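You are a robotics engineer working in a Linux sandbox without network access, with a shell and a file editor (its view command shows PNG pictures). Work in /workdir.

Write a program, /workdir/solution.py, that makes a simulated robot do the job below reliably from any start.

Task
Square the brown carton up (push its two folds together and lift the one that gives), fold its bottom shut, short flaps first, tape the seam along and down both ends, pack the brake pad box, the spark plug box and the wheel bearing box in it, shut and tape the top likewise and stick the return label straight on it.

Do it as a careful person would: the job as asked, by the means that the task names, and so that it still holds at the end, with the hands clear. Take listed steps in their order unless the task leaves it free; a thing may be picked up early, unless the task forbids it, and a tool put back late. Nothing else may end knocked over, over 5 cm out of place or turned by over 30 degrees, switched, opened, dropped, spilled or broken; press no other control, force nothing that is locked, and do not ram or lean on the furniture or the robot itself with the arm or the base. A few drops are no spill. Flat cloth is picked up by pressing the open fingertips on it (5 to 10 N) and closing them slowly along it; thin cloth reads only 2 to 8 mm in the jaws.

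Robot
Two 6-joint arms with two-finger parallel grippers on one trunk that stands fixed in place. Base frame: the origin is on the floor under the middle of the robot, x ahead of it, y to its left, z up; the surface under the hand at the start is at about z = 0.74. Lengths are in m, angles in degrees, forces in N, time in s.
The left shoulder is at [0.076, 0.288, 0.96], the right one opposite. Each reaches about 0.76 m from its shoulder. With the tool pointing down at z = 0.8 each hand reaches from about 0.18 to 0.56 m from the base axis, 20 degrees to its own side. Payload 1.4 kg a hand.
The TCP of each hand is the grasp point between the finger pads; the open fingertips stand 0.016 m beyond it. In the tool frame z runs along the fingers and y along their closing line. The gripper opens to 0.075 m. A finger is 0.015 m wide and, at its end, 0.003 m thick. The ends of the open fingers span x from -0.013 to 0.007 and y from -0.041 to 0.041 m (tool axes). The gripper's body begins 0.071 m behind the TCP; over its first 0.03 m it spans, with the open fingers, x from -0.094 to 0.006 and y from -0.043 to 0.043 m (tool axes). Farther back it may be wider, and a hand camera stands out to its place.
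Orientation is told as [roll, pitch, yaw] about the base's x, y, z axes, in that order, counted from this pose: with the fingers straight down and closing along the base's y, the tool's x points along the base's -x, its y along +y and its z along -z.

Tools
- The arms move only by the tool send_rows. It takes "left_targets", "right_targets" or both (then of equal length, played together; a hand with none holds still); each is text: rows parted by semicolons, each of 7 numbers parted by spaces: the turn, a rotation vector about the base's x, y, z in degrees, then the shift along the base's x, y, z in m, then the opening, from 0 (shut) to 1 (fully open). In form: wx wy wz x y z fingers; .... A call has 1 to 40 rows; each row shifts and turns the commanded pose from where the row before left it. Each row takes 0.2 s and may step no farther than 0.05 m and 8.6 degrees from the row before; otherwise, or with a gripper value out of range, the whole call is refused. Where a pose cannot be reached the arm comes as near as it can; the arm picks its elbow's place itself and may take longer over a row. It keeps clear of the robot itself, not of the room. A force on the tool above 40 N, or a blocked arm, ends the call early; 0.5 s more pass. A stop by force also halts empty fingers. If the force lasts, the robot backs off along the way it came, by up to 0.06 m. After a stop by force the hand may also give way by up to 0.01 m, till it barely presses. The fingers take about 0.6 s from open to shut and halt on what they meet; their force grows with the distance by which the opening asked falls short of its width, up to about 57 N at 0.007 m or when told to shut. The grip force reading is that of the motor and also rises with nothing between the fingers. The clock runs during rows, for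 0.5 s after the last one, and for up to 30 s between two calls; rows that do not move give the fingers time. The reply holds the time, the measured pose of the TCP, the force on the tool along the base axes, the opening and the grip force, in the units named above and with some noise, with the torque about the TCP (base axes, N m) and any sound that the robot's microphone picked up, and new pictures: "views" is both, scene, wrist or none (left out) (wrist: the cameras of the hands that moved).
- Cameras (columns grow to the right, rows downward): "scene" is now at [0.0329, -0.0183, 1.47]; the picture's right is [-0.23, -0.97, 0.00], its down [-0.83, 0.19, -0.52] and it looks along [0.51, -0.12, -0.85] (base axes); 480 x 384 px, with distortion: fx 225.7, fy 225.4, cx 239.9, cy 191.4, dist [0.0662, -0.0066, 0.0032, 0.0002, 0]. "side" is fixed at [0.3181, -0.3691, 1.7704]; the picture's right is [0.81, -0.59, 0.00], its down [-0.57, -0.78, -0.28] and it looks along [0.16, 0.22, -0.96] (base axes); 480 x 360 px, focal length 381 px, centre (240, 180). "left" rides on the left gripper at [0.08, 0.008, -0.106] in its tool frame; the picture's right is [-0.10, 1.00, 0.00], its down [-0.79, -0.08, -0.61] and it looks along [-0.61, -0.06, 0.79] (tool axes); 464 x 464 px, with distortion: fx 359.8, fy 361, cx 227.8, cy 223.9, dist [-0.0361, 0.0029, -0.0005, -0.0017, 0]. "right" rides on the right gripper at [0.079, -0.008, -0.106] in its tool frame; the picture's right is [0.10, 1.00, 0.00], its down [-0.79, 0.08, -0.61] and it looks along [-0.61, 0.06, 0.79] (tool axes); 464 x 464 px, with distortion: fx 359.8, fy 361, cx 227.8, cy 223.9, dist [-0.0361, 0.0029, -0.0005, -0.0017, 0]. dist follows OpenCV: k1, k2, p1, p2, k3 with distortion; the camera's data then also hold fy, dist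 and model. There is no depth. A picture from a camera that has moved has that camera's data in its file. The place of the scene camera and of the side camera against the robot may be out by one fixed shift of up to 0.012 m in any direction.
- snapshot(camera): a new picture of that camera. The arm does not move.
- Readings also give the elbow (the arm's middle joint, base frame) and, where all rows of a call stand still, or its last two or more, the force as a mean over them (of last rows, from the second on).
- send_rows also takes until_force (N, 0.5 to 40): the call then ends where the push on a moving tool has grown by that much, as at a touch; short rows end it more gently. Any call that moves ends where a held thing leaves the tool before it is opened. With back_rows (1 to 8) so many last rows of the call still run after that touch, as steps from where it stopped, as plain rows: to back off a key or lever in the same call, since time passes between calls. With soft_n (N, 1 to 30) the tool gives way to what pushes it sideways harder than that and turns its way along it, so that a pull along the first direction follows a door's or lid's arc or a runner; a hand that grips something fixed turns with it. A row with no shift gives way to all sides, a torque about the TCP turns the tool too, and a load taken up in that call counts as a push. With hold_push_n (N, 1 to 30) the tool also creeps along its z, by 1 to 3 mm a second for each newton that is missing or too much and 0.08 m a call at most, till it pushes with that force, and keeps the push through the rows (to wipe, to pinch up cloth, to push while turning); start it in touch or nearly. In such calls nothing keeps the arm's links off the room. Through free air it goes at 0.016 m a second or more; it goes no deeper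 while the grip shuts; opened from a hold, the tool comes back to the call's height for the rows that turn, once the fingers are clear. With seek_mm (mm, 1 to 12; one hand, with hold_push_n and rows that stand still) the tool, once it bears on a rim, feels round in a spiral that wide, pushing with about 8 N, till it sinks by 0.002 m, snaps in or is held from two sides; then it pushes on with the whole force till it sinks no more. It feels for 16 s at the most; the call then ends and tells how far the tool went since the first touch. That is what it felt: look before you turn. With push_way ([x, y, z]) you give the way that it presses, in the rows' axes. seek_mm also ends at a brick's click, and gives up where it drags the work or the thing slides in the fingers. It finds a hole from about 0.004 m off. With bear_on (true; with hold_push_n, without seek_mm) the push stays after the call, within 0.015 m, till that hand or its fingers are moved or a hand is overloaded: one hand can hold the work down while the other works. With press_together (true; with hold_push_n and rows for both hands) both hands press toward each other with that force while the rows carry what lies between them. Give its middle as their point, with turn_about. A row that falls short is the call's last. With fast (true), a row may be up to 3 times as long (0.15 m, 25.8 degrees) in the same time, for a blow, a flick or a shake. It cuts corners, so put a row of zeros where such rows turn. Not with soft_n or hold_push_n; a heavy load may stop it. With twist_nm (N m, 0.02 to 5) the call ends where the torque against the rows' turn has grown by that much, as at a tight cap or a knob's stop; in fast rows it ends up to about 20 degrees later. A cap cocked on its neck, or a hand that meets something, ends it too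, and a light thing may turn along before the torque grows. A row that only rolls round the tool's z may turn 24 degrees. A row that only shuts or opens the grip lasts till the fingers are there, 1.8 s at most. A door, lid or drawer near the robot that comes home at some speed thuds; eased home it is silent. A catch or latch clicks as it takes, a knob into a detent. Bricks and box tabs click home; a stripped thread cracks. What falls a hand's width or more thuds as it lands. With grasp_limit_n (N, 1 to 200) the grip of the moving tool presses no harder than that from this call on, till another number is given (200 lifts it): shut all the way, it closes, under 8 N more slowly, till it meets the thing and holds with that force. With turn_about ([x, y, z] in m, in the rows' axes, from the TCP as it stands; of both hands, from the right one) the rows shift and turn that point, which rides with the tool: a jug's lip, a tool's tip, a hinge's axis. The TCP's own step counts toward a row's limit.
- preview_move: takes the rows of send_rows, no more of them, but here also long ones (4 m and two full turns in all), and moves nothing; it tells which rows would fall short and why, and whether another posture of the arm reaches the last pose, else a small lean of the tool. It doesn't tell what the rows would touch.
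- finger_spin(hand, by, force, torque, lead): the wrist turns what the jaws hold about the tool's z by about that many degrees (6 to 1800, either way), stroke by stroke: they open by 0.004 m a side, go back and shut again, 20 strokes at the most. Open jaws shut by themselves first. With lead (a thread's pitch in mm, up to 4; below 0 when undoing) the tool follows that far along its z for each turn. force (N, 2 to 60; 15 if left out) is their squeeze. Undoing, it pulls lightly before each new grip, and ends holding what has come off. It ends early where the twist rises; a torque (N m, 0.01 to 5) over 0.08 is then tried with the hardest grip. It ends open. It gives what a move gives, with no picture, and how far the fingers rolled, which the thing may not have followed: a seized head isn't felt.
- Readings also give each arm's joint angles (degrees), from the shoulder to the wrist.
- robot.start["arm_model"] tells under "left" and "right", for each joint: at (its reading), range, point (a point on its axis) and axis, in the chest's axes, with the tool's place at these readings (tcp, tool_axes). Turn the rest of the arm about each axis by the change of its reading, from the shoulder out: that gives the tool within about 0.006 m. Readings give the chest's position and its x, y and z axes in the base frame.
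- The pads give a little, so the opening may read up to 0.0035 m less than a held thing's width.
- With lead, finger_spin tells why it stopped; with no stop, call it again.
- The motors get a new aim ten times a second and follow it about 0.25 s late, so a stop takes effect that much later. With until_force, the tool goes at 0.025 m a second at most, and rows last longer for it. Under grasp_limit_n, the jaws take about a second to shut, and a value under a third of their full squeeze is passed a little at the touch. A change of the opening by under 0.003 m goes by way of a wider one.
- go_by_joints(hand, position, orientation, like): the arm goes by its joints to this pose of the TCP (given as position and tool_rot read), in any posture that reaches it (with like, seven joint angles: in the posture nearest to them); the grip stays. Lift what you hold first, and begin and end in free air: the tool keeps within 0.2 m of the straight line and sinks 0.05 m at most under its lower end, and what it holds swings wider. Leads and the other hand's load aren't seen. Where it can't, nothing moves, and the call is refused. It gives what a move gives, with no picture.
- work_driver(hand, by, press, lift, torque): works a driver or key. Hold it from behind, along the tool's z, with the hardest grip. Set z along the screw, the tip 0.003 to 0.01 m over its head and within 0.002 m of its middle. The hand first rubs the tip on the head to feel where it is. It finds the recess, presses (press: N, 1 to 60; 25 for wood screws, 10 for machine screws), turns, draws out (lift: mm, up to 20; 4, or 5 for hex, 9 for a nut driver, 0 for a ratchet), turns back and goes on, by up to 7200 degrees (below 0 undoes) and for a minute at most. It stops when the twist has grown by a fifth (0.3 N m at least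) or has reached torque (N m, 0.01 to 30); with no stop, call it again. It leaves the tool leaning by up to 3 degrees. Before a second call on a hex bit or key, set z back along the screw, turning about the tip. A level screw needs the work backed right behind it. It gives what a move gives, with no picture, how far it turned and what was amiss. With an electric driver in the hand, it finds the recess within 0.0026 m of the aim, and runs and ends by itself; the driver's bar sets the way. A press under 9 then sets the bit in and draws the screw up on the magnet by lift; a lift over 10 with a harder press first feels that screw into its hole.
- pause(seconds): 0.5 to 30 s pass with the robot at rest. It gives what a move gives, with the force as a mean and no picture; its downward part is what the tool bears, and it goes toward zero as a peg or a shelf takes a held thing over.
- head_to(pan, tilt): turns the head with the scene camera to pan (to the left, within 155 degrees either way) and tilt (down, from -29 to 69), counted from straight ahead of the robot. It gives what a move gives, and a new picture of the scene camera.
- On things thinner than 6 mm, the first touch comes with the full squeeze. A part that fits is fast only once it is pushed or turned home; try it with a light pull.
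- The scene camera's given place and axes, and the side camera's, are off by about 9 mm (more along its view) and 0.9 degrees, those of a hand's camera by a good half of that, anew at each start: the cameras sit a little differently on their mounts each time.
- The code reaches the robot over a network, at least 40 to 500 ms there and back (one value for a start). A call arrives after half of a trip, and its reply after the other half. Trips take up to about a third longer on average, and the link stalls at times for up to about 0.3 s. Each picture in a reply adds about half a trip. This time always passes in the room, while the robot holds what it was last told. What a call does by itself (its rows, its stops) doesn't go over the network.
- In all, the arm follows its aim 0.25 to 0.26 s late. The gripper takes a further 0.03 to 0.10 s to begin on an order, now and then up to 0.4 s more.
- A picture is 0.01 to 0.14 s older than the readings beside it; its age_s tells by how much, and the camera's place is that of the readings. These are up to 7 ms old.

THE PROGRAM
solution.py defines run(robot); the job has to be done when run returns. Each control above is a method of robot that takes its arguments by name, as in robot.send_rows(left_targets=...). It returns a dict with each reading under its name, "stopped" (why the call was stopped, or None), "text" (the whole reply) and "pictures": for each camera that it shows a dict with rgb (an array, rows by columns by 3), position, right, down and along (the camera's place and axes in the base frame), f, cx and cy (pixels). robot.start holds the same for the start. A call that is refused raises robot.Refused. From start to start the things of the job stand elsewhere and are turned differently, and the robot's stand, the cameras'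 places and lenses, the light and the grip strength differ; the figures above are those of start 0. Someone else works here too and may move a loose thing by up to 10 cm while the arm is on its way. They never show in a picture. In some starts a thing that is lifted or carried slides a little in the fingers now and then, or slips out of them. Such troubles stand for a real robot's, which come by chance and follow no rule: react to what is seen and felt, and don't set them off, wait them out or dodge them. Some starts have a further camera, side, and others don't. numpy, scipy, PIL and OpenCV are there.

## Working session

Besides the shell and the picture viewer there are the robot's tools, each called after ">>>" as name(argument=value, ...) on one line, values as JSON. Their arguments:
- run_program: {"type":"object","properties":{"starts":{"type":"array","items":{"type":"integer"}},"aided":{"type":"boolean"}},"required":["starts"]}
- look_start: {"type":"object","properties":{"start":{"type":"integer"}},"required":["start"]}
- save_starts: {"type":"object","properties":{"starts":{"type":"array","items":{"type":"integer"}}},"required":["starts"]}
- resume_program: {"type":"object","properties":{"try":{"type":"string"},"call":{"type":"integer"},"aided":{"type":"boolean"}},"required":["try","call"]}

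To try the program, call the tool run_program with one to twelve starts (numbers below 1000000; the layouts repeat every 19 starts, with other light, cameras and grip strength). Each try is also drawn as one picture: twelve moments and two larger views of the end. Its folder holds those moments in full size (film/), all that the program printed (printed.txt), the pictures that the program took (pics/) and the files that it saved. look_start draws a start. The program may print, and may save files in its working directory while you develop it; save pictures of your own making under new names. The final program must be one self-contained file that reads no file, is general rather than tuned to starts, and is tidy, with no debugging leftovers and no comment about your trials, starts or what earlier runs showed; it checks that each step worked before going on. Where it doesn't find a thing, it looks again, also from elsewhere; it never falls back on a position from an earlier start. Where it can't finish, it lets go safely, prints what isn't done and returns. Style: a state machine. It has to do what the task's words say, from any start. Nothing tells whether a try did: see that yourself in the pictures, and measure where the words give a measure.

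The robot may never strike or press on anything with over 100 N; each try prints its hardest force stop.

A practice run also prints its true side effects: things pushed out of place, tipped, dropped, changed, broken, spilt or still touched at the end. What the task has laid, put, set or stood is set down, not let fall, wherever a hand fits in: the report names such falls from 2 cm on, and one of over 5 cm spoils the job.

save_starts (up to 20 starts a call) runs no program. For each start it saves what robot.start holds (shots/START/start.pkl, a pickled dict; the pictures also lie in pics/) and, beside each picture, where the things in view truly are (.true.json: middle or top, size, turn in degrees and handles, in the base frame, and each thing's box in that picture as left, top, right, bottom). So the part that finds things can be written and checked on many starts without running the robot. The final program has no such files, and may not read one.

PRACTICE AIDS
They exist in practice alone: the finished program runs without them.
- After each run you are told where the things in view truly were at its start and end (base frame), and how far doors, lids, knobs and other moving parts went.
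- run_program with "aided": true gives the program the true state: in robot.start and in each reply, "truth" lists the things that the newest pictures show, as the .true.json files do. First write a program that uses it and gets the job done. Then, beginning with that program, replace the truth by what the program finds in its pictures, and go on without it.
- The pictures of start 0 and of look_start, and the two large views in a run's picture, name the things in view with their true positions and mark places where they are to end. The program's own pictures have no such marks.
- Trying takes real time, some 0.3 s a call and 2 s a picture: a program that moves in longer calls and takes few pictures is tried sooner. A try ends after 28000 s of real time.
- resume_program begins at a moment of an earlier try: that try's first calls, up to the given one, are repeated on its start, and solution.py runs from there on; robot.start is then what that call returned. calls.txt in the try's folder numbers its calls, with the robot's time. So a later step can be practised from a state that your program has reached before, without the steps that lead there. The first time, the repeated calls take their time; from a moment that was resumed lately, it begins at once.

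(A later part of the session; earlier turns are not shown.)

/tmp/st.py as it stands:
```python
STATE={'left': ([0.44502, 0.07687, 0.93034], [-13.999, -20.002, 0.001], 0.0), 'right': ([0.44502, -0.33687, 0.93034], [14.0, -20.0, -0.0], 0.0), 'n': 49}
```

```bash
cd /workdir; cat src/a_geo.py; cat src/b_body.py; cat src/c_model.py
```

```text
import math
from collections import namedtuple

import cv2
import numpy as np
from scipy.optimize import least_squares
from scipy.spatial.transform import Rotation

X, Y, Z = np.eye(3)
HANDS = ('left', 'right')
SIDE = {'left': 1, 'right': -1}
OTHER = {'left': 'right', 'right': 'left'}
DOWN = np.diag([-1.0, 1.0, -1.0])
TIP = 0.016


# ---------------------------------------------------------------- geometry

def vec(*values):
    return np.array(values, float)


def unit(v):
    return v / np.linalg.norm(v, axis=-1, keepdims=True)


def turn(degrees):
    """The rotation matrix of a rotation vector given in degrees."""
    return Rotation.from_rotvec(np.radians(degrees)).as_matrix()


def turn_of(R):
    return np.degrees(Rotation.from_matrix(R).as_rotvec())


def yawed(degrees):
    return turn(degrees * Z)


def heading(v):
    return math.degrees(math.atan2(v[1], v[0]))


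def wrap(degrees, period=360.0):
    return (degrees + period / 2) % period - period / 2


def tool(roll, pitch, yaw):
    """The tool's axes (as columns) for an orientation as the robot tells it."""
    return Rotation.from_euler('xyz', [roll, pitch, yaw], degrees=True).as_matrix() @ DOWN


def behind(tip, R):
    """The TCP that puts the fingertips at tip."""
    return tip - TIP * R[..., 2]


Block = namedtuple('Block', 'centre axes half')


def distance_to(points, block):
    """Signed distance of points from a block."""
    d = np.abs((points - block.centre) @ block.axes) - block.half
    return np.linalg.norm(np.maximum(d, 0), axis=-1) + np.minimum(d.max(-1), 0)


# ---------------------------------------------------------------- the arms

def hand_spheres(opening):
    """Spheres (x, y, z, radius) that cover the gripper, in tool axes. The fingertips come first."""
    gap = 0.0375 * opening
    finger = [(-0.007, 0.001, 0.012, 0.004), (0.002, 0.001, 0.012, 0.004), (-0.017, 0.003, -0.002, 0.005),
              (0.001, 0.003, -0.002, 0.005), (-0.032, 0.005, -0.018, 0.007), (-0.016, 0.005, -0.018, 0.007),
              (0.0, 0.006, -0.018, 0.007), (-0.048, 0.008, -0.035, 0.009), (-0.025, 0.009, -0.035, 0.01),
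              (-0.003, 0.011, -0.035, 0.011), (-0.072, 0.016, -0.058, 0.014), (-0.04, 0.018, -0.057, 0.016),
              (-0.007, 0.02, -0.057, 0.016)]
    spheres = [(x, s * (gap + y), z, r) for x, y, z, r in finger for s in (1, -1)]
    spheres += [(x, y, -0.083, 0.016) for x in (-0.08, -0.044, -0.008) for y in (-0.029, 0, 0.029)]
    spheres += [(-0.044, 0, z, 0.034) for z in (-0.11, -0.14, -0.17)]
    spheres += [(x, 0, -0.117, 0.009) for x in (0.005, 0.02, 0.035, 0.05, 0.065)] + [(0.087, 0, -0.113, 0.021)]
    return np.array(spheres)


class Arm:
    """Closed-form kinematics of one arm, derived from the model that the robot gives.

    Angles (radians): heading, lean of the upper arm, elbow, wrist pitch, wrist swing and wrist roll.
    """
    JOINTS = [0, 1, 3, 4, 5, 6]
    STIFFNESS = vec(80, 80, 80, 12, 12, 12)

    def __init__(self, model, chest):
        at, span, point, axis = (np.array(model[k], float)[self.JOINTS] for k in ('at', 'range', 'point', 'axis'))
        point, tcp, R = point + chest, np.array(model['tcp']) + chest, np.array(model['tool_axes']).T
        reach = np.linalg.lstsq(np.column_stack([R[:, 2], -axis[4]]), point[4] - point[5], rcond=None)[0][0]
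        wrist = point[5] + reach * R[:, 2]
        self.base = vec(point[0][0], point[0][1], point[1][2])
        self.offset = np.linalg.norm(point[1] - self.base)
        self.links = np.linalg.norm([point[2] - point[1], point[3] - point[2], wrist - point[3]], axis=1)
        self.wrist = R.T @ (wrist - tcp)
        q = self.angles(tcp, R)[0]
        sense = np.sign((self.chain(q)[3] * axis).sum(1))
        self.limits = np.sort(q[:, None] + sense[:, None] * np.radians(span - at[:, None]), axis=1)

    def angles(self, p, R):
        """The joint angles for TCP poses, and the length that the arm has to spare there."""
        w = p + R @ self.wrist - self.base
        yaw = np.arctan2(w[..., 1], w[..., 0])
        out = np.stack([np.cos(yaw), np.sin(yaw), 0 * yaw], -1)
        z = R[..., 2]
        swing = np.arcsin(np.clip((z * np.cross(Z, out)).sum(-1), -1, 1))
        pitch = np.arctan2((z * out).sum(-1), -z[..., 2])
        hinge = -out * np.cos(pitch)[..., None] - Z * np.sin(pitch)[..., None]
        roll = np.arctan2((hinge * R[..., 1]).sum(-1), (hinge * R[..., 0]).sum(-1))
        a, b, c = self.links
        r = np.hypot(w[..., 0], w[..., 1]) - self.offset - c * np.sin(pitch)
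        h = w[..., 2] + c * np.cos(pitch)
        far = np.hypot(r, h)
        lean = np.arctan2(r, h) - np.arccos(np.clip((a * a + far * far - b * b) / (2 * a * far), -1, 1))
        elbow = np.pi - np.arccos(np.clip((a * a + b * b - far * far) / (2 * a * b), -1, 1))
        return np.stack([yaw, lean, elbow, np.pi - pitch - lean - elbow, swing, roll], -1), a + b - far

    def room(self, p, R):
        """Degrees left to the nearest joint limit; below zero, the pose is out of reach."""
        q, spare = self.angles(p, R)
        to_limit = np.degrees(np.minimum(q - self.limits[:, 0], self.limits[:, 1] - q)).min(-1)
        return np.minimum(np.minimum(to_limit, spare * 1500), 80 - np.degrees(np.abs(q[..., 4])))

    def chain(self, q):
        """TCP, tool axes, and a point and the axis of each joint."""
        yaw, lean, elbow, bend, swing, roll = (q[..., i, None] for i in range(6))
        out = np.cos(yaw) * X + np.sin(yaw) * Y
        across = np.cross(Z, out)
        pitch = np.pi - bend - lean - elbow
        shoulder = self.base + self.offset * out
        middle = shoulder + self.links[0] * (np.sin(lean) * out + np.cos(lean) * Z)
        end = middle + self.links[1] * (np.sin(lean + elbow) * out + np.cos(lean + elbow) * Z)
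        link = np.sin(pitch) * out - np.cos(pitch) * Z
        wrist = end + self.links[2] * link
        z = np.cos(swing) * link + np.sin(swing) * across
        hinge = -np.cos(pitch) * out - np.sin(pitch) * Z
        x = np.cos(roll) * hinge - np.sin(roll) * np.cross(z, hinge)
        R = np.stack([x, np.cross(z, x), z], -1)
        points = np.stack([self.base + 0 * out, shoulder, middle, end, wrist, wrist], -2)
        return wrist - R @ self.wrist, R, points, np.stack([Z + 0 * out, across, across, across, -hinge, -z], -2)

    def pushing(self, p, R, loads):
        """The command under which the soft arm rests at (p, R) while it exerts these (point, force) loads."""
        q = self.angles(p, R)[0]
        _, _, points, axes = self.chain(q)
        torque = sum(np.cross(axes, at - points) @ force for at, force in loads)
        return self.chain(q + torque / self.STIFFNESS)[:2]

    def spheres(self, q, carried):
        """Centres and radii of spheres that cover the arm and what is fixed to its tool."""
        p, R, points, axes = self.chain(q)
        _, shoulder, middle, end, wrist, _ = (points[..., i, :] for i in range(6))
        top = axes[..., 4, :]
        links = [wrist + 0.04 * top, wrist + 0.07 * top, end + 0.05 * top, end]
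        links += [middle + k * (end - middle) for k in (0.8, 0.6, 0.4, 0.2, 0.0)]
        links += [shoulder + k * (middle - shoulder) for k in (0.75, 0.5, 0.25, 0.0)]
        on_tool = p[..., None, :] + carried[:, :3] @ np.swapaxes(R, -1, -2)
        radii = np.r_[carried[:, 3], 0.036, 0.036, 0.032, 0.045, [0.043] * 4, 0.06, [0.045] * 3, 0.06]
        return np.concatenate([on_tool, np.stack(links, -2)], -2), radii


class Trouble(Exception):
    """A step did not work."""


TABLE = 0.74
FIXTURES = [Block(vec(0.5, 0, TABLE - 0.2), np.eye(3), vec(1, 2, 0.2)),
            Block(vec(-0.04, 0, 0.7), np.eye(3), vec(0.2, 0.42, 0.2)),
            Block(vec(-0.04, 0, 1.2), np.eye(3), vec(0.06, 0.05, 0.3))]


class Body:
    """The robot's calls, the commanded poses that persist between them, and moves that keep clear of things."""

    def __init__(self, robot):
        self.robot = robot
        self.reading = robot.start
        self.arms = {h: Arm(robot.start['arm_model'][h], np.array(robot.start['chest position'])) for h in HANDS}
        self.aim = {h: self.pose(h) for h in HANDS}
        self.opening = {h: 1.0 for h in HANDS}
        self.load = {h: np.zeros((0, 4)) for h in HANDS}
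        self.random = np.random.default_rng(0)

    def call(self, name, **arguments):
        try:
            reply = getattr(self.robot, name)(**arguments)
        except self.robot.Refused as refusal:
            raise Trouble('a call was refused: %s' % refusal)
        self.reading = {**self.reading, **reply}
        return reply

    def pose(self, h):
        return np.array(self.reading[h + '_position']), tool(*self.reading[h + '_tool_rot'])

    def force(self, h):
        return np.array(self.reading[h + '_ft_force'])

    def width(self, h):
        return self.reading[h + '_opening']

    def follow(self, paths, step=0.04, swing=8.0, rest=0, **options):
        """Send the hands through lists of poses, side by side. A third entry in a pose sets the opening."""
        paths = {h: [path] if isinstance(path, tuple) else list(path) for h, path in paths.items()}
        rows, aims = {h: [] for h in paths}, {h: [] for h in paths}
        now, opening = dict(self.aim), dict(self.opening)
        for i in range(max(map(len, paths.values()))):
            goals = {h: path[min(i, len(path) - 1)] for h, path in paths.items()}
            moves = {h: (turn_of(goals[h][1] @ now[h][1].T), goals[h][0] - now[h][0]) for h in paths}
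            count = max(1, *(math.ceil(max(np.linalg.norm(w) / swing, np.linalg.norm(d) / step)) for w, d in moves.values()))
            for h, (w, d) in moves.items():
                opening[h] = goals[h][2] if len(goals[h]) > 2 else opening[h]
                rows[h] += [np.r_[w / count, d / count, opening[h]]] * count
                aims[h] += [(now[h][0] + d * k / count, turn(w * k / count) @ now[h][1]) for k in range(1, count + 1)]
                now[h] = goals[h][:2]
        for h in paths:
            rows[h] += [np.r_[np.zeros(6), opening[h]]] * rest
            aims[h] += aims[h][-1:] * rest
        total = len(next(iter(rows.values())))
        for first in range(0, total, 40):
            last = min(first + 40, total)
            text = {h + '_targets': ';'.join(' '.join('%.6f' % v for v in row) for row in rows[h][first:last]) for h in paths}
            reply = self.call('send_rows', views='none', **text, **options)
            cut_short = reply['stopped'] or any('out of reach' in key for key in reply)
            for h in paths:
                self.aim[h] = self.pose(h) if cut_short else aims[h][last - 1]
                self.opening[h] = rows[h][last - 1][6]
            if cut_short:
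                raise Trouble('a move was cut short: %s' % (reply['stopped'] or 'out of reach'))

    def grip(self, h, opening, **options):
        self.follow({h: (*self.aim[h], opening)}, **options)

    def shift(self, moves, **options):
        self.follow({h: (self.aim[h][0] + d, self.aim[h][1]) for h, d in moves.items()}, **options)

    def cover(self, h, opening=None):
        return np.vstack([hand_spheres(self.opening[h] if opening is None else opening), self.load[h]])

    def gaps(self, h, q, blocks, opening=None, other=None):
        """For joint angles q, each sphere's gap to the blocks and to the other arm, and the spheres' centres."""
        centres, radii = self.arms[h].spheres(q, self.cover(h, opening))
        gap = np.min([distance_to(centres, block) for block in blocks + FIXTURES], axis=0)
        gap[..., -2:] = 1.0
        if other is not False:
            arm = self.arms[OTHER[h]]
            spots, sizes = arm.spheres(arm.angles(*(other or self.pose(OTHER[h])))[0], self.cover(OTHER[h]))
            large = sizes > 0.0135
            large[:2] = True
            square = (centres ** 2).sum(-1)[..., None] + (spots[large] ** 2).sum(-1) - 2 * centres @ spots[large].T
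            gap = np.minimum(gap, (np.sqrt(np.maximum(square, 0)) - sizes[large]).min(-1) - 0.01)
        return gap - radii, centres

    def route(self, h, start, goal, blocks, margin=0.025):
        """Joint angles along a way from start to goal that keeps off the blocks."""
        arm = self.arms[h]
        ends = np.array([arm.angles(*start)[0], arm.angles(*goal)[0]])
        end_gaps, end_centres = self.gaps(h, ends, blocks)
        low, high = np.minimum(arm.limits[:, 0] + 0.1, ends.min(0)), np.maximum(arm.limits[:, 1] - 0.1, ends.max(0))
        low[2], low[4], high[4] = min(0.4, ends[:, 2].min()), min(-1.3, ends[:, 4].min()), max(1.3, ends[:, 4].max())

        def ways(vias, count):
            knots = np.concatenate([np.tile(ends[0], (len(vias), 1, 1)), vias, np.tile(ends[1], (len(vias), 1, 1))], 1)
            k = np.arange(1, count + 1)[:, None] / count
            return np.concatenate([knots[:, i, None] * (1 - k) + knots[:, i + 1, None] * k for i in range(3)], 1)

        def rate(vias, count=9):
            q = ways(vias, count)
            gap, centres = self.gaps(h, q, blocks)
            near = [end_gaps[i] + 0.25 * np.linalg.norm(centres - end_centres[i], axis=-1) for i in (0, 1)]
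            lack = np.maximum(np.minimum(margin, np.minimum(*near)) - gap, 0).max(-1)
            length = np.linalg.norm(np.diff(q, axis=1, prepend=np.tile(ends[0], (len(q), 1, 1))) * [1, 1, 1, .5, .5, .3], axis=-1)
            return length.sum(1) + 150 * lack.max(1) + 300 * lack.mean(1), lack.max(1)

        straight = ends[0] + vec(1 / 3, 2 / 3)[:, None] * (ends[1] - ends[0])
        best = straight
        if rate(best[None], 16)[1][0] > 0.003:
            lifts = [vec(0, -a, -b, 0, 0, 0) for a in (0.1, 0.3, 0.6) for b in (-0.3, 0, 0.25, 0.5)]
            pool = np.array([base + lift for base in (straight, ends) for lift in lifts] + [straight])
            for spread in (0.4, 0.3, 0.2, 0.15, 0.1, 0.07, 0.05, 0.03):
                pool = np.clip(pool, low, high)
                elite = pool[np.argsort(rate(pool)[0])[:4]]
                best = elite[0]
                if spread < 0.15 and rate(best[None], 16)[1][0] < 0.003:
                    break
                noise = self.random.normal(0, spread, (36, 2, 6)) * (self.random.random((36, 2, 6)) < 0.5)
                pool = np.concatenate([elite, np.repeat(elite, 9, 0) + noise])
            if rate(best[None], 16)[1][0] > 0.7 * margin:
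                raise Trouble('no free way for the %s hand' % h)
        return np.vstack([ends[0], ways(best[None], 30)[0]])

    def travel(self, h, goal, blocks, step=0.045, swing=8.0):
        """Take one hand to a pose through free air."""
        p, R = self.arms[h].chain(self.route(h, self.aim[h], goal[:2], blocks))[:2]
        cost = np.maximum(np.linalg.norm(np.diff(p, axis=0), axis=1) / step,
                          np.linalg.norm(turn_of(R[1:] @ R[:-1].transpose(0, 2, 1)), axis=1) / swing)
        marks, spent = [], 0
        for i, c in enumerate(cost):
            if spent + c > 1:
                marks.append(i)
                spent = 0
            spent += c
        self.follow({h: [(p[i], R[i]) for i in marks] + [goal]}, step=step * 1.02, swing=swing * 1.02)

    def worth(self, h, p, R, scenes, opening=None, others=None, margin=0.015, touching=True):
        """How good each way (first axis) through poses (second axis) is: 1 for ample room, below 0 for none.

        scenes holds the blocks at each pose. Fingers that are touching need less room toward their tips.
        """
        room = self.arms[h].room(p, R).min(-1)
        worth = np.minimum(room / 10, 1.0) - 5 * (room < 2)
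        able = np.nonzero(room >= 2)[0]
        for k, blocks in enumerate(scenes if len(able) else []):
            q = self.arms[h].angles(p[able, k], R[able, k])[0]
            gap = self.gaps(h, q, blocks, opening, others[k] if others else False)[0]
            need = np.full(gap.shape[-1], margin)
            if touching:
                gap[:, :4] = 1.0
                need[4:26] = np.minimum(margin, 0.15 * (TIP - hand_spheres(0)[4:26, 2]))
            worth[able] = np.minimum(worth[able], (gap / need).min(-1))
        return worth

    def sweep(self, h, tips, scenes, others=None):
        """Tool axes for each place of the shut fingertips, turning little between them, and the worst worth."""
        R = leanings(range(10, 81, 10), range(-165, 181, 15), range(-120, 121, 20))
        stages = []
        for k, (tip, blocks) in enumerate(zip(tips, scenes)):
            worth = self.worth(h, behind(tip, R)[:, None], R[:, None], [blocks], 0, others and others[k:k + 1])
            keep = np.argsort(-worth)[:500]
            cost, came = 150 * (1 - worth[keep]) ** 2, None
            if stages:
                trace = R[keep].reshape(-1, 9) @ R[stages[-1][0]].reshape(-1, 9).T
                total = stages[-1][1] + np.degrees(np.arccos(np.clip((trace - 1) / 2, -1, 1))) ** 2 / 30
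                cost, came = cost + total.min(1), total.argmin(1)
            stages.append((keep, cost, came, worth[keep]))
        i, axes, worst = int(np.argmin(stages[-1][1])), [], 1.0
        for keep, _, came, worth in reversed(stages):
            axes.insert(0, R[keep[i]])
            worst, i = min(worst, worth[i]), i if came is None else came[i]
        return axes, worst


def leanings(tilts, headings, spins):
    """Tool axes for each tilt from straight down, toward each heading, with each spin about the fingers."""
    grid = np.array(np.meshgrid(headings, tilts, spins, indexing='ij')).reshape(3, -1).T
    return Rotation.from_euler('ZYZ', grid * [1, -1, 1], degrees=True).as_matrix() @ DOWN


# ---------------------------------------------------------------- the carton

LENGTH, WIDTH, HEIGHT, FLAP, CARD = 0.24, 0.17, 0.101, 0.085, 0.004


class Carton:
    """The squared carton. Its axes run along the seam, across it, and toward the end that is worked on."""

    def __init__(self, centre, axes, flaps=(0, 0, 0, 0), legs=True):
        self.centre, self.axes, self.flaps, self.legs = centre, axes, list(flaps), legs

    def at(self, *local):
        return self.centre + self.axes @ vec(*local)

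    def hinge(self, i):
        """Middle of a flap's hinge, the way out from its wall, and half its length; 0 and 1 are the short flaps."""
        sign, long = 1 - 2 * (i % 2), i > 1
        out = sign * self.axes[:, int(long)]
        middle = self.centre + out * (WIDTH if long else LENGTH) / 2 + self.axes[:, 2] * (HEIGHT / 2 - (0 if long else CARD))
        return middle, out, (LENGTH if long else WIDTH - 2 * CARD) / 2

    def flap_axes(self, i, angle):
        """The way from hinge to edge of a flap that is folded by angle, and the normal of its outer face."""
        out, up, a = self.hinge(i)[1], self.axes[:, 2], math.radians(angle)
        return up * math.cos(a) - out * math.sin(a), out * math.cos(a) + up * math.sin(a)

    def flap_block(self, i, angle):
        middle, _, half = self.hinge(i)
        along, normal = self.flap_axes(i, angle)
        return Block(middle + along * FLAP / 2, np.column_stack([along, normal, np.cross(along, normal)]), vec(FLAP / 2, CARD / 2, half))

    def trunk(self):
        legs = FLAP if self.legs else 0
        return Block(self.at(0, 0, -legs / 2), self.axes, vec(LENGTH + CARD, WIDTH + CARD, HEIGHT + CARD + legs) / 2)

    def walls(self):
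        _, _, half = self.trunk()
        depth = self.trunk().centre
        return [Block(depth + s * self.axes[:, k] * (half[k] - CARD / 2), self.axes, np.where(np.arange(3) == k, CARD / 2, half))
                for k in (0, 1) for s in (1, -1)]

    def blocks(self, hollow=False, without=()):
        flaps = [self.flap_block(i, a) for i, a in enumerate(self.flaps) if i not in without]
        return flaps + (self.walls() if hollow else [self.trunk()])

    def hull(self):
        """One block round all of it."""
        rise = FLAP * math.cos(math.radians(min(min(self.flaps), 90)))
        centre, axes, half = self.trunk()
        return Block(centre + axes[:, 2] * rise / 2, axes, half + Z * rise / 2)
```

```bash
cd /workdir; cat dev/hook.py; cat dev/ops.py; cat dev/y1.py; cat dev/b.sh; cat dev/gun.py; cat dev/off.py
```

```text
import pickle, sys, time
np.set_printoptions(precision=4,suppress=True,linewidth=200)
A=vec
def R2rpy(R): return Rotation.from_matrix(R@DOWN).as_euler('xyz',degrees=True)
class Dev(Body):
    def __init__(s,robot,state=None):
        if state and 'arm_model' not in robot.start:
            robot.start['arm_model']=ARM
        Body.__init__(s,robot); s.log=[]; s.n=0; s.last=robot.start
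        if state:
            s.aim={h:(np.array(state[h][0]),tool(*state[h][1])) for h in HANDS}; s.opening={h:state[h][2] for h in HANDS}; s.n=state['n']
    def state(s):
        d={h:([round(float(v),5) for v in s.aim[h][0]],[round(float(v),3) for v in R2rpy(s.aim[h][1])],float(s.opening[h])) for h in HANDS}; d['n']=s.n
        return d
    def call(s,name,**k):
        if s.log: s.log[-1]['state']=s.state()
        r=Body.call(s,name,**k); s.n+=1; s.last=r
        s.log.append(dict(n=s.n,name=name,state=s.state(),r={k:v for k,v in s.reading.items() if k!='pictures'},pics={c:{a:b for a,b in p.items() if a!='rgb'} for c,p in r['pictures'].items()}))
        for c,p in r['pictures'].items(): cv2.imwrite('c%03d_%s.png'%(s.n,c),np.ascontiguousarray(p['rgb'][:,:,::-1]))
        return r
    def flush(s):
        if s.log: s.log[-1]['state']=s.state()
        pickle.dump(s.log,open('log.pkl','wb'))
    def truth(s): return {t['name']:t for t in s.last.get('truth') or []}
    def rep(s,tag='',cam='scene'):
        for c in cam.split(): s.call('snapshot',camera=c)
        T=s.truth(); c=T.get('brown carton',{})
        print(s.n,tag,'Fl',s.force('left').round(),'Fr',s.force('right').round(),c.get('centre'),c.get('yaw'),c.get('tilt'),'|',' '.join('%s %.0f'%(''.join(w[0] for w in n.split()[2:]),t['now']) for n,t in T.items() if 'now' in t and 'back wall' not in n and abs(t['now'])>2.5))
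        for n,t in T.items():
            if ('tape' in n or 'strip' in n) and 'gun' not in n: print(t)
def run(robot):
    b=Dev(robot,globals().get('STATE'))
    try: exp(b)
    except Trouble as e: print('TROUBLE',b.n,e,[v for k,v in b.last.items() if 'reach' in k])
    finally: b.flush()
def seq(L): return {h:[w[h] for w in L] for h in L[0]}
ARM={'left': {'at': [35.11, 22.28, 0.0, 83.17, 74.2, 90.71, 34.28], 'range': [[-148.0, 173.0], [-88.0, 118.0], [0.0, 0.0], [2.0, 175.0], [-88.0, 88.0], [2.0, 178.0], [-118.0, 118.0]], 'point': [[0.06, 0.3, -0.0409], [0.0763, 0.2885, 0.0], [0.0763, 0.2885, 0.0], [0.1582, 0.2309, 0.2443], [0.3645, 0.0859, 0.2368], [0.3972, 0.0629, 0.1631], [0.3653, 0.0859, 0.1275]], 'axis': [[0.0, 0.0, -1.0], [0.5752, 0.818, 0.0], [0.0, 0.0, 0.0], [0.5752, 0.818, 0.0], [0.5752, 0.818, 0.0], [0.818, -0.5752, 0.006], [-0.012, -0.0068, 0.9999]], 'slides': [False, False, False, False, False, False, False], 'tcp': [0.3229, 0.0874, -0.004], 'tool_axes': [[-0.9998, 0.0145, -0.0119], [0.0144, 0.9999, 0.0069], [0.012, 0.0068, -0.9999]]}, 'right': {'at': [8.15, 2.92, 0.0, 107.4, 69.72, 90.65, 7.78], 'range': [[-148.0, 173.0], [-88.0, 118.0], [0.0, 0.0], [2.0, 175.0], [-88.0, 88.0], [2.0, 178.0], [-118.0, 118.0]], 'point': [[0.06, -0.3, -0.0409], [0.0798, -0.2971, 0.0], [0.0798, -0.2971, 0.0], [0.0931, -0.2952, 0.2637], [0.3412, -0.2597, 0.2348], [0.3802, -0.2541, 0.1608], [0.3412, -0.2601, 0.1255]], 'axis': [[0.0, 0.0, 1.0], [-0.1417, 0.9899, 0.0], [0.0, 0.0, 0.0], [-0.1417, 0.9899, 0.0], [-0.1417, 0.9899, 0.0], [-0.9899, -0.1417, 0.0006], [0.001, -0.0113, -0.9999]], 'slides': [False, False, False, False, False, False, False], 'tcp': [0.2973, -0.2619, -0.0055], 'tool_axes': [[-1.0, -0.0064, -0.0009], [-0.0064, 0.9999, -0.0113], [0.001, -0.0113, -0.9999]]}}
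def true_carton(b,flaps=(0,0,0,0),legs=True,guess=None):
    b.call('snapshot',camera='scene'); T=b.truth()
    if guess is not None and 'dry' in sys.argv[0]: return guess
    c=A(*T['brown carton inside']['top']); yaw=T['brown carton inside']['yaw']%180
    for u,v in(('left wall','right wall'),('back wall','')):
        u,v=('brown carton '+u).strip(),('brown carton '+v).strip()
        if u in T and v in T: c=(A(*T[u]['centre'])+T[v]['centre'])/2; break
    c[2]=0.876 if legs else 0.7925
    print('carton',c,yaw); return Carton(c,yawed(yaw),flaps,legs)
def clasp(b,way,blocks,opening=0.6,at=(0,0)):
    """way: list of Cartons. Picks each hand's tool axes in the carton's axes"""
    out={}
    for h in HANDS:
        s=SIDE[h]; G=[];cost=[]
        for gam in (25,35,45,55):
            for psi in range(0,360,15):
                lean=vec(0,math.cos(math.radians(psi)),math.sin(math.radians(psi)))
                z=-s*X*math.cos(math.radians(gam))-lean*math.sin(math.radians(gam))
                for cam in (1,-1):
                    y=cam*np.cross(X,lean); G.append(np.column_stack([np.cross(y,z),y,z])); cost.append((gam,psi,cam))
        G=np.array(G); R=np.array([[k.axes@g for k in way] for g in G])
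        tips=np.array([k.at(s*(LENGTH/2+0.006),*at) for k in way])
        w=b.worth(h,behind(tips,R),R,[blocks+k.blocks() for k in way],opening); j=np.argmax(w); print(h,w[j].round(2),cost[j],(w>0.7).sum())
        out[h]=G[j]
    return out
def held_at(b,G,k,F,gap=0,at=(0,0),opening=0.6):
    o={}
    for h in HANDS:
        s=SIDE[h]; t=k.at(s*(LENGTH/2+0.005+gap),*at); R=k.axes@G[h]
        o[h]=(*b.arms[h].pushing(behind(t,R),R,[(t,-s*F*k.axes[:,0]+0.5*Z*(F>0))]),opening)
    return o
def between(k0,k1,n,lift):
    w=turn_of(k1.axes@k0.axes.T); out=[k0]
    for t in np.linspace(0,1,n):
        k=Carton(k0.centre+(k1.centre-k0.centre)*t,turn(w*t)@k0.axes,k0.flaps,k0.legs)
        c,ax,half=k.hull(); k.centre=k.centre+Z*max(0,TABLE+lift-(c[2]-np.abs(ax[2])@half)); out.append(k)
    return out+[k1]
def carry(b,k0,k1,blocks,n=5,F=8,lift=0.025,at=(0,0)):
    way=between(k0,k1,n,lift); G=clasp(b,way,blocks,at=at)
    for h in HANDS: b.grip(h,0.6); b.travel(h,held_at(b,G,k0,0,0.025,at)[h],blocks+[k0.hull()])
    b.follow(held_at(b,G,k0,F,at=at),step=0.012,swing=3,rest=1); b.rep('clasped')
    b.follow(seq([held_at(b,G,k,F,at=at) for k in way[1:n//2+2]]),step=0.02,swing=5); b.rep('half')
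    way[-1]=Carton(k1.centre-0.006*Z,k1.axes)
    b.follow(seq([held_at(b,G,k,F,at=at) for k in way[n//2+2:]]),step=0.02,swing=5); b.rep('down')
    b.follow(held_at(b,G,way[-1],0,0.025,at),step=0.012,swing=3); b.rep('let go')
def zyz(R): e=Rotation.from_matrix(R@DOWN).as_euler('ZYZ',degrees=True); return (round(wrap(e[0]+180)),round(e[1]),round(wrap(e[2]+180)))
def fold_plan(b,h,K,i,angles,off,blocks,others=None):
    mid,out,half=K.hinge(i); tips=[]; scenes=[]
    for a in angles:
        al,n=K.flap_axes(i,a); tips.append(mid+al*0.066+n*0.008+off)
        f=[max(v,a) if j<=(i|1) else v for j,v in enumerate(K.flaps)]; scenes.append(blocks+Carton(K.centre,K.axes,f,K.legs).blocks(hollow=True))
    Rs,w=b.sweep(h,tips,scenes,others); print(h,round(w,2),[zyz(R) for R in Rs])
    return Rs,[(behind(t,R),R) for t,R in zip(tips,Rs)]
def fold(b,K,flap,angles,off,blocks,force):
    P={}; P['left']=fold_plan(b,'left',K,flap['left'],angles,off,blocks); P['right']=fold_plan(b,'right',K,flap['right'],angles,off,blocks,P['left'][1])
    from scipy.spatial.transform import Slerp
    def w(a,gap=0,F=0):
        o={}
        for h,i in flap.items():
            al,n=K.flap_axes(i,a); t=K.hinge(i)[0]+al*0.066+n*(0.006+gap)+off; R=Slerp(angles,Rotation.from_matrix(P[h][0]))(a).as_matrix()
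            o[h]=b.arms[h].pushing(behind(t,R),R,[(t,-F*n)])
        return o
    for h in HANDS: b.grip(h,0); b.travel(h,w(0,0.02)[h],blocks+K.blocks())
    b.rep('ready'); top=angles[-1]
    for th in np.linspace(0,top,5)[1:]: b.follow(seq([w(a,F=force*(0.2+a/110)) for a in (th-top/8,th)]),step=0.012); b.rep(th)
    rest=0.59*(top-12); b.follow(seq([w(a) for a in np.linspace(top,rest,4)]+[w(rest,0.02)]),step=0.015); b.rep('free')
    K.flaps[flap['left']]=K.flaps[flap['right']]=rest
THINGS=[Block(A(0.611,0.19,0.777),np.eye(3),A(.06,.06,.04)),Block(A(0.365,0.164,0.753),yawed(-75),A(.045,.024,.013)),Block(A(0.484,-0.481,0.769),yawed(10),A(.155,.063,.03)),Block(A(0.84,-0.14,0.87),np.eye(3),A(.095,.21,.135))]
def exp(b):
    k0=true_carton(b,guess=Carton(A(0.428,-0.126,0.876),yawed(86)))
    k1=Carton(A(0.41,-0.13,0.876),yawed(120))
    carry(b,k0,k1,THINGS,3)
    K=true_carton(b,guess=k1)
    fold(b,K,dict(left=0,right=1),[0,35,70,110],0*Z,THINGS,3)
    K=true_carton(b,K.flaps,guess=K)
    fold(b,K,dict(left=3,right=2),[0,30,60,90],0.06*K.axes[:,0],THINGS,5)
#!/bin/bash
# b.sh try call files...   (try=- and call=start for a fresh run)
cd /workdir; t=$1; c=$2; shift 2
if [ $t = - ]; then echo > /tmp/st.py; a=$c; else python3 dev/st.py $t $c > /tmp/st.py; a="$t $c"; fi
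cat src/a_geo.py src/b_body.py src/c_model.py dev/hook.py /tmp/st.py "$@" > solution.py
python3 dev/dry2.py $a 2>&1 | grep -vE "^[0-9]+ .*Fl \["
ROLLER=A(0.105,-0.058,0)
def gunframe(t):
    G=rv([0,0,t['yaw']]); return A(*t['centre'])-G@A(-0.0365,-0.0085,0),G
def gun_R(T,al):
    a=math.radians(al); u=-Z*math.cos(a)-T*math.sin(a); w=np.cross(Z,T); return np.column_stack([u,np.cross(w,u),w])
def gun_tool(roller,T,al,ug,pitch,dw=0):
    G=gun_R(T,al); return roller+G@(A(ug,-0.0255,dw)-ROLLER),G@rpy2R([0,-pitch,0])
def raw(b,*keys):
    for n,t in b.truth().items():
        if any(k in n for k in keys): print('   ',{k:v for k,v in t.items() if k not in('box','size','foot_top_z')})
def held(b,h='right'):
    t=b.truth().get('red tape gun')
    if not t: return None
    p,R=b.pose(h); d=R.T@(A(*t['centre'])-t['handles'][0]); e=R.T@(A(*t['handles'][0])-p)
    pit=math.degrees(math.atan2(d[2],-d[0])); u=unit(d*[1,0,1])
    print('   held pitch %.1f ug %.3f'%(pit,-0.13-e@u),'e',e.round(3),'d',d.round(3))
    return pit,-0.13-e@u
def wrench(b,h,p,R,loads):
    k=b.kin[h]; q=k.ik(p,R,b.q(h))[0]; _,_,P,Ax=k.fk(q,True)
    tau=sum(np.cross(Ax,at-P)@np.array(F,float) for at,F in loads)
    return k.fk(q+np.degrees(tau/KQ))
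def gun_cmd(b,roller,T,al,ug,pitch,F=(0,0,0),W=3.6):
    p,R=gun_tool(roller,T,al,ug,pitch); G=gun_R(T,al)
    return wrench(b,'right',p,R,[(roller,F),(roller+G@(A(-0.02,-0.01,0)-ROLLER),W*Z)])
import pickle,glob,json
exec(open('/workdir/dev/kin.py').read()); exec(open('/workdir/dev/cam.py').read())
np.set_printoptions(precision=4,suppress=True,linewidth=200)
def shot(i,c): return Cam(pickle.load(open(f'/workdir/shots/{i}/start.pkl','rb'))['pictures'][c])
def rundir(t): return glob.glob(f'/workdir/runs/{int(t):03d}_*')[0]
def entry(t,n): return [e for e in pickle.load(open(rundir(t)+'/log.pkl','rb')) if e['n']==n][0]
def pic(t,n,c): return Cam(dict(entry(t,n)['pics'][c],rgb=cv2.imread(rundir(t)+'/c%03d_%s.png'%(n,c))[:,:,::-1].copy()))
def save(ims,cols=9,name='a'):
    h=max(m.shape[0] for m in ims); w=max(m.shape[1] for m in ims); cols=min(cols,len(ims)); W=np.zeros((h*((len(ims)+cols-1)//cols),w*cols,3),np.uint8)
    for i,m in enumerate(ims): W[i//cols*h:i//cols*h+m.shape[0],i%cols*w:i%cols*w+m.shape[1]]=m
    cv2.imwrite(f'/workdir/v/{name}.png',W[:,:,::-1])
```

View /workdir/start0/pics/000_side.png

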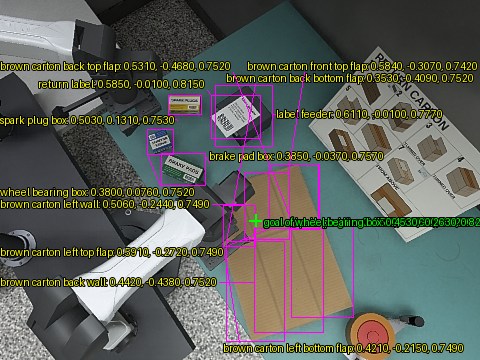

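```bash
cd /workdir; ls runs/020_start14; cat runs/020_start14/printed.txt; ls runs/020_start14/film; cat dev/mont.py; cat dev/st.py; cat dev/dry2.py; cat dev/cam.py
```

```text
c051_scene.png
c052_scene.png
c053_scene.png
c054_scene.png
c055_scene.png
c057_scene.png
c059_scene.png
c060_scene.png
c061_scene.png
c062_scene.png
c063_scene.png
c065_scene.png
calls.txt
film
film.png
log.pkl
pics
printed.txt
solution.py
51 ready Fl [-2.  2. -0.] Fr [ 2. -1.  0.] [0.342, -0.128, 0.876] -94.0 90 | lbf 8 rw 95 lw 95  
52 30 Fl [-3.  5.  0.] Fr [ 1. -5.  3.] [0.344, -0.12, 0.876] -94.0 90 | rbf 18 lbf 24 rw 92 lw 92  
53 60 Fl [-1.  3.  2.] Fr [ 1. -4.  6.] [0.345, -0.12, 0.876] -94.0 90 | rbf 50 lbf 46 rw 92 lw 92  
54 90 Fl [-1.  2.  4.] Fr [ 1. -3.  5.] [0.346, -0.12, 0.876] -94.0 90 | rbf 85 lbf 74 rw 92 lw 92  
55 free Fl [-4.  2. -2.] Fr [-1.  0. -2.] [0.348, -0.114, 0.876] -94.0 90 | rbf 43 lbf 36 rw 90 lw 90  
57 20 s Fl [-2.  2. -1.] Fr [-1. -0.  0.] [0.348, -0.114, 0.876] -94.0 90 | rbf 43 lbf 36 rw 90 lw 90  
59 90 Fl [-3. -0.  3.] Fr [-1.  0.  4.] [0.347, -0.112, 0.876] -94.0 90 | rbf 80 lbf 62 rw 90 lw 90  
60 110 Fl [-0. -4.  4.] Fr [-0.  2.  5.] [0.348, -0.108, 0.876] -94.0 90 | rbf 103 lbf 73 rw 88 lw 88  
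61 130 Fl [-0. -4.  3.] Fr [0. 2. 4.] [0.349, -0.09, 0.876] -95.0 90 | rbf 135 rw 88 lbf 94 lw 88  
62 140 Fl [ 0. -7.  2.] Fr [-0.  5.  6.] [0.35, -0.087, 0.876] -96.0 90 | rbf 143 rw 88 lbf 103 lw 88  
63 free Fl [-3.  2. -1.] Fr [ 0. -1. -1.] [0.352, -0.087, 0.876] -96.0 90 | rbf 77 lbf 53 rw 88 lw 88  
65 20 s Fl [-2.  2. -1.] Fr [ 1.  0. -0.] [0.352, -0.087, 0.876] -96.0 90 | rbf 77 lbf 53 rw 88 lw 88  
00_78s.png
01_92s.png
02_104s.png
03_108s.png
04_115s.png
05_118s.png
06_141s.png
07_144s.png
08_146s.png
09_147s.png
10_171s.png
11_172s.png
import sys,glob,os
from PIL import Image,ImageDraw
# usage: mont.py cols scale [crop=l,t,r,b] [rot] files...
a=sys.argv[1:]; cols=int(a[0]); sc=float(a[1]); crop=None; rot=False; fs=[]
for x in a[2:]:
    if x.startswith('crop='): crop=tuple(map(int,x[5:].split(',')))
    elif x=='rot': rot=True
    else: fs.append(x)
ims=[]
for f in fs:
    m=Image.open(f).convert('RGB')
    if rot and ('left' in f or 'right' in f): m=m.rotate(180)
    if crop: m=m.crop(crop)
    m=m.resize((int(m.width*sc),int(m.height*sc)),Image.LANCZOS)
    ImageDraw.Draw(m).text((3,3),os.path.basename(f)[:-4],fill=(255,255,0)); ims.append(m)
w=max(m.width for m in ims); h=max(m.height for m in ims)
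W=Image.new('RGB',(w*min(cols,len(ims)),h*((len(ims)+cols-1)//cols)))
for i,m in enumerate(ims): W.paste(m,((i%cols)*w,(i//cols)*h))
W.save('/workdir/v/a.png'); print(W.size)
import sys,pickle,glob
L=pickle.load(open(glob.glob(f'/workdir/runs/{sys.argv[1]}_*/log.pkl')[0],'rb'))
e=[e for e in L if len(sys.argv)<3 or e['n']<=int(sys.argv[2])][-1]; print('STATE=%r'%e['state'])
import sys,pickle,os,glob,numpy as np
os.makedirs('/tmp/dry',exist_ok=True); src=open('/workdir/solution.py').read(); os.chdir('/tmp/dry')
G={}; exec(compile(src,'solution.py','exec'),G); tool,turn,R2rpy,Arm=[G[k] for k in('tool','turn','R2rpy','Arm')]
class Fake:
    class Refused(Exception): pass
    def __init__(s,a):
        if len(a)==1: s.start=pickle.load(open(f'/workdir/shots/{a[0]}/start.pkl','rb'))
        else:
            L=pickle.load(open(glob.glob(f'/workdir/runs/{a[0]}_*/log.pkl')[0],'rb')); e=[e for e in L if e['n']==int(a[1])][0]; s.start=dict(e['r'],pictures={})
        s.k={h:Arm(G['ARM'][h],np.array([0,0,.96])) for h in G['ARM']}; s.r=dict(s.start); s.n=int(a[1]) if len(a)>1 else 0
        s.c={h:(np.array(s.r[h+'_position']),tool(*s.r[h+'_tool_rot'])) for h in s.k}
        if 'STATE' in G: s.c={h:(np.array(G['STATE'][h][0]),tool(*G['STATE'][h][1])) for h in s.k}
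        s.r={k:v for k,v in s.r.items() if 'reach' not in k}
    def out(s,cam=None):
        s.n+=1
        for h in s.k: s.r[h+'_position']=list(s.c[h][0]); s.r[h+'_tool_rot']=list(R2rpy(s.c[h][1]))
        s.r['pictures']={cam:dict(rgb=np.zeros((8,8,3),np.uint8))} if cam else {}; s.r['stopped']=None
        return dict(s.r)
    def send_rows(s,**k):
        for h in s.k:
            if h+'_targets' in k:
                bad=[]
                for i,row in enumerate(k[h+'_targets'].split(';')):
                    x=np.array(row.split(),float); s.c[h]=(s.c[h][0]+x[3:6],turn(x[:3])@s.c[h][1]); m=s.k[h].room(*s.c[h])
                    if m<0: bad.append((round(float(m),1),i,np.degrees(s.k[h].angles(*s.c[h])[0]).round()))
                if bad: print(s.n+1,h,s.c[h][0].round(3),'BAD',len(bad),min(bad,key=lambda b:b[0]))
        return s.out()
    def snapshot(s,camera): return s.out(camera)
    def pause(s,seconds): return s.out()
    def head_to(s,pan,tilt): return s.out('scene')
G['run'](Fake(sys.argv[1:]))
class Cam:
    def __init__(s,p):
        s.rgb=p.get('rgb'); s.p=np.array(p['position'],float)
        u,_,vt=np.linalg.svd(np.array([p['right'],p['down'],p['along']],float)); s.R=u@vt
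        s.f=np.array([p['f'],p.get('fy',p['f'])]); s.c=np.array([p['cx'],p['cy']]); s.k=np.array(p.get('dist',[0]*5),float)
    def proj(s,P):
        v=(np.asarray(P,float)-s.p)@s.R.T; z=np.maximum(v[...,2],1e-3); x=v[...,0]/z; y=v[...,1]/z; r=x*x+y*y; k=s.k
        d=1+k[0]*r+k[1]*r*r+k[4]*r**3
        return np.stack([x*d+2*k[2]*x*y+k[3]*(r+2*x*x),y*d+k[2]*(r+2*y*y)+2*k[3]*x*y],-1)*s.f+s.c
    def ray(s,uv):
        uv=np.asarray(uv,float); K=np.array([[s.f[0],0,s.c[0]],[0,s.f[1],s.c[1]],[0,0,1]])
        n=cv2.undistortPoints(uv.reshape(-1,1,2),K,s.k).reshape(-1,2)
        return (np.c_[n,np.ones(len(n))]@s.R).reshape(*uv.shape[:-1],3)
    def hit(s,uv,z):
        d=s.ray(uv); return s.p+d*((z-s.p[2])/d[...,2:3])
    def plan(s,o,ex,ey,n,m):
        i,j=np.mgrid[0:n,0:m]; uv=s.proj(np.asarray(o)+i[...,None]*np.asarray(ex)+j[...,None]*np.asarray(ey)).astype(np.float32)
        return cv2.remap(s.rgb,uv[...,0],uv[...,1],cv2.INTER_CUBIC)
```

View /workdir/runs/020_start14/film.png

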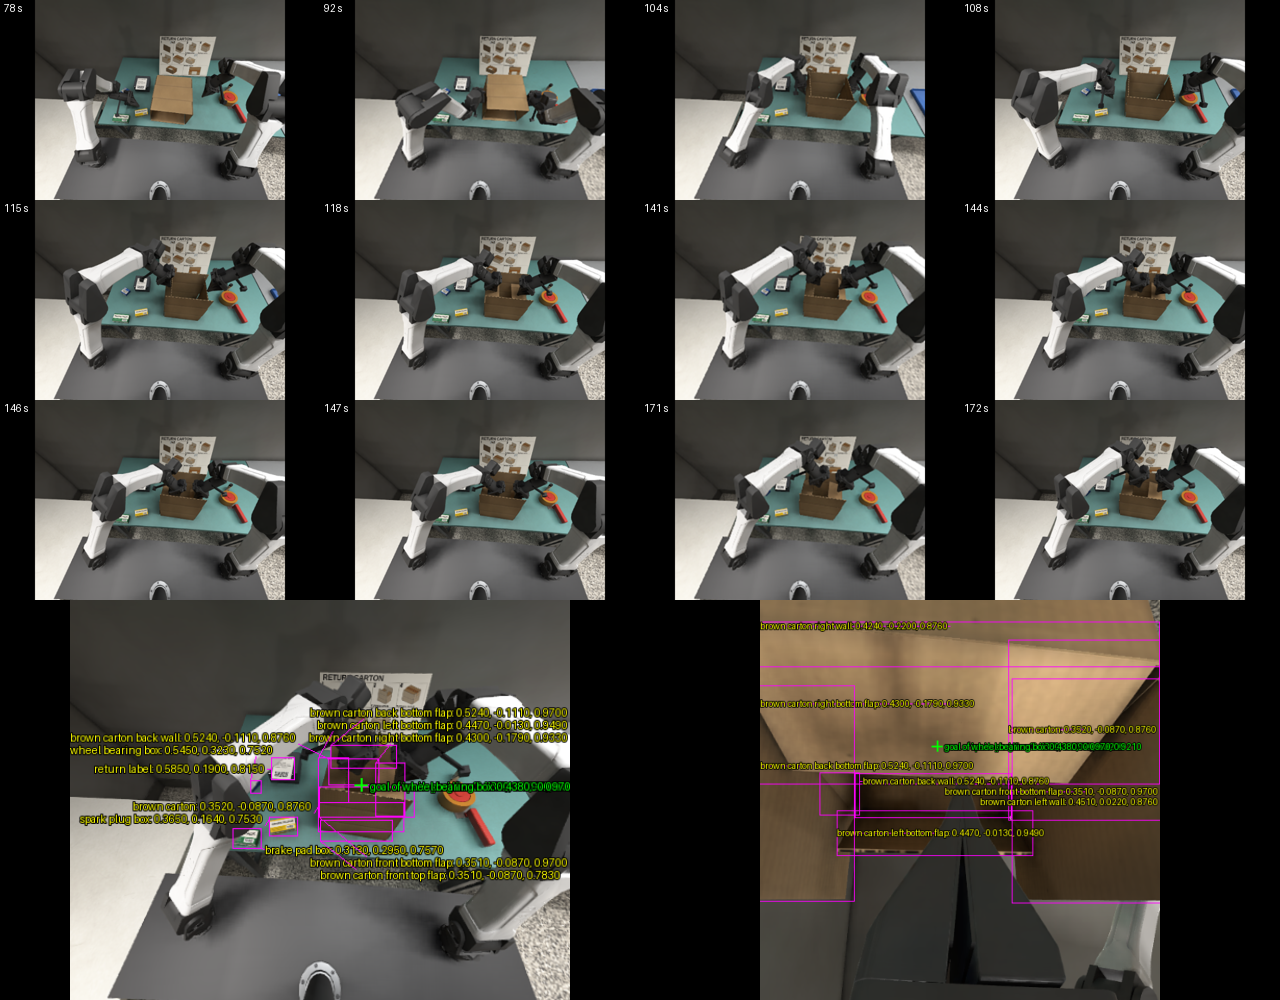

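```bash
cd /workdir; ls runs/013_start14 runs/014_start14 runs/016_start14 runs/017_start14 | tr '\n' ' '; ls dev v; python3 - <<'E'
import json
d=json.load(open('/workdir/shots/14/pics/'+[f for f in __import__('os').listdir('/workdir/shots/14/pics') if f.endswith('scene.true.json')][0]))
for t in (d if isinstance(d,list) else d.get('things',d)): print(t)
E
```

```text
runs/013_start14: c002_scene.png c003_right.png c005_right.png c006_right.png c007_right.png c007_scene.png c009_right.png c009_scene.png c010_left.png c011_side.png calls.txt film film.png log.pkl pics printed.txt solution.py  runs/014_start14: c009_right.png c012_right.png c012_scene.png c013_left.png calls.txt film film.png log.pkl pics printed.txt solution.py  runs/016_start14: c015_left.png c017_left.png c019_left.png c021_left.png c023_left.png c025_left.png c027_left.png c029_left.png c031_left.png c033_left.png c035_left.png c037_left.png c038_side.png calls.txt film film.png log.pkl pics printed.txt solution.py  runs/017_start14: c012_left.png c014_left.png c016_left.png c018_left.png c020_left.png c022_left.png c024_left.png c026_left.png c028_left.png c030_left.png c031_side.png calls.txt film film.png log.pkl pics printed.txt solution.py dev:
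aik.py
b.sh
cam.py
cart.py
dry.py
dry2.py
gun.py
hook.py
kin.py
last.sh
lib.py
mk.sh
mont.py
off.py
ops.py
rs.sh
st.py
x0.py
x1.py
x10.py
x2.py
x3.py
x4.py
x5.py
x6.py
x7.py
x8.py
x9.py
y1.py

v:
a.png
b.png
c.png
{'name': 'brown carton', 'centre': [0.46, -0.06, 0.742], 'size': [0.24, 0.101, 0.004], 'yaw': -90.0, 'tilt': 0, 'foot_top_z': [0.74, 0.743]}
{'name': 'brake pad box', 'centre': [0.321, 0.267, 0.757], 'size': [0.105, 0.054, 0.034], 'yaw': -93.0, 'tilt': 0, 'foot_top_z': [0.74, 0.774], 'box': [156, 215, 191, 236]}
{'name': 'brown carton inside', 'top': [0.415, -0.06, 0.828], 'size': [0.228, 0.158], 'yaw': -90.0}
{'name': 'spark plug box', 'centre': [0.365, 0.119, 0.753], 'size': [0.09, 0.048, 0.026], 'yaw': -65.0, 'tilt': 0, 'foot_top_z': [0.74, 0.766], 'box': [203, 207, 230, 228]}
{'name': 'wheel bearing box', 'centre': [0.545, 0.323, 0.752], 'size': [0.054, 0.054, 0.024], 'yaw': 61.0, 'tilt': 0, 'foot_top_z': [0.74, 0.764]}
{'name': 'return label', 'centre': [0.585, 0.19, 0.815], 'size': [0.076, 0.114, 0.0], 'yaw': -90.0, 'tilt': 0, 'foot_top_z': [0.814, 0.816], 'box': [196, 150, 215, 172]}
{'name': 'brown carton front bottom flap', 'centre': [0.366, -0.06, 0.742], 'handles': [[0.331, -0.021, 0.742]], 'moves': 'turns', 'axis': [0.0, 1.0, 0.0], 'pivot': [0.409, -0.06, 0.742], 'now': 0.0, 'shut_open': [90.0, 0.0], 'box': [232, 211, 296, 234]}
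{'name': 'brown carton left bottom flap', 'centre': [0.37, -0.025, 0.749], 'handles': [[0.335, -0.052, 0.75]], 'moves': 'turns', 'axis': [0.0, -1.0, 0.03], 'pivot': [0.413, -0.025, 0.749], 'now': 0.0, 'shut_open': [90.0, 0.0], 'box': [232, 208, 277, 231]}
{'name': 'brown carton back bottom flap', 'centre': [0.366, -0.23, 0.752], 'handles': [[0.331, -0.269, 0.752]], 'moves': 'turns', 'axis': [0.0, -1.0, 0.0], 'pivot': [0.409, -0.23, 0.752], 'now': 0.0, 'shut_open': [90.0, 0.0], 'box': [278, 211, 346, 237]}
{'name': 'brown carton left wall', 'centre': [0.46, -0.025, 0.749], 'moves': 'turns', 'axis': [-1.0, 0.0, 0.0], 'pivot': [0.46, -0.11, 0.75], 'now': 2.0, 'shut_open': [90.0, 0.0], 'box': [233, 188, 277, 210]}
{'name': 'brown carton back wall', 'centre': [0.46, -0.23, 0.752], 'moves': 'turns', 'axis': [-1.0, 0.0, 0.0], 'pivot': [0.46, -0.35, 0.75], 'now': 178.0, 'shut_open': [90.0, 0.0], 'box': [277, 190, 342, 215]}
{'name': 'brown carton left top flap', 'centre': [0.55, -0.025, 0.749], 'handles': [[0.585, -0.025, 0.749]], 'moves': 'turns', 'axis': [0.0, 1.0, -0.03], 'pivot': [0.507, -0.025, 0.749], 'now': 0.0, 'shut_open': [90.0, 0.0], 'box': [236, 171, 273, 188]}
{'name': 'brown carton front top flap', 'centre': [0.554, -0.06, 0.742], 'handles': [[0.589, -0.06, 0.742]], 'moves': 'turns', 'axis': [0.0, -1.0, 0.0], 'pivot': [0.511, -0.06, 0.742], 'now': 0.0, 'shut_open': [90.0, 0.0]}
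{'name': 'label feeder', 'centre': [0.611, 0.19, 0.777], 'size': [0.12, 0.118, 0.075], 'yaw': -90.0, 'tilt': 0, 'foot_top_z': [0.74, 0.815], 'box': [191, 145, 223, 177]}
{'name': 'brown carton back top flap', 'centre': [0.554, -0.23, 0.752], 'handles': [[0.589, -0.23, 0.752]], 'moves': 'turns', 'axis': [0.0, 1.0, 0.0], 'pivot': [0.511, -0.23, 0.752], 'now': 0.0, 'shut_open': [90.0, 0.0], 'box': [311, 173, 337, 191]}
```

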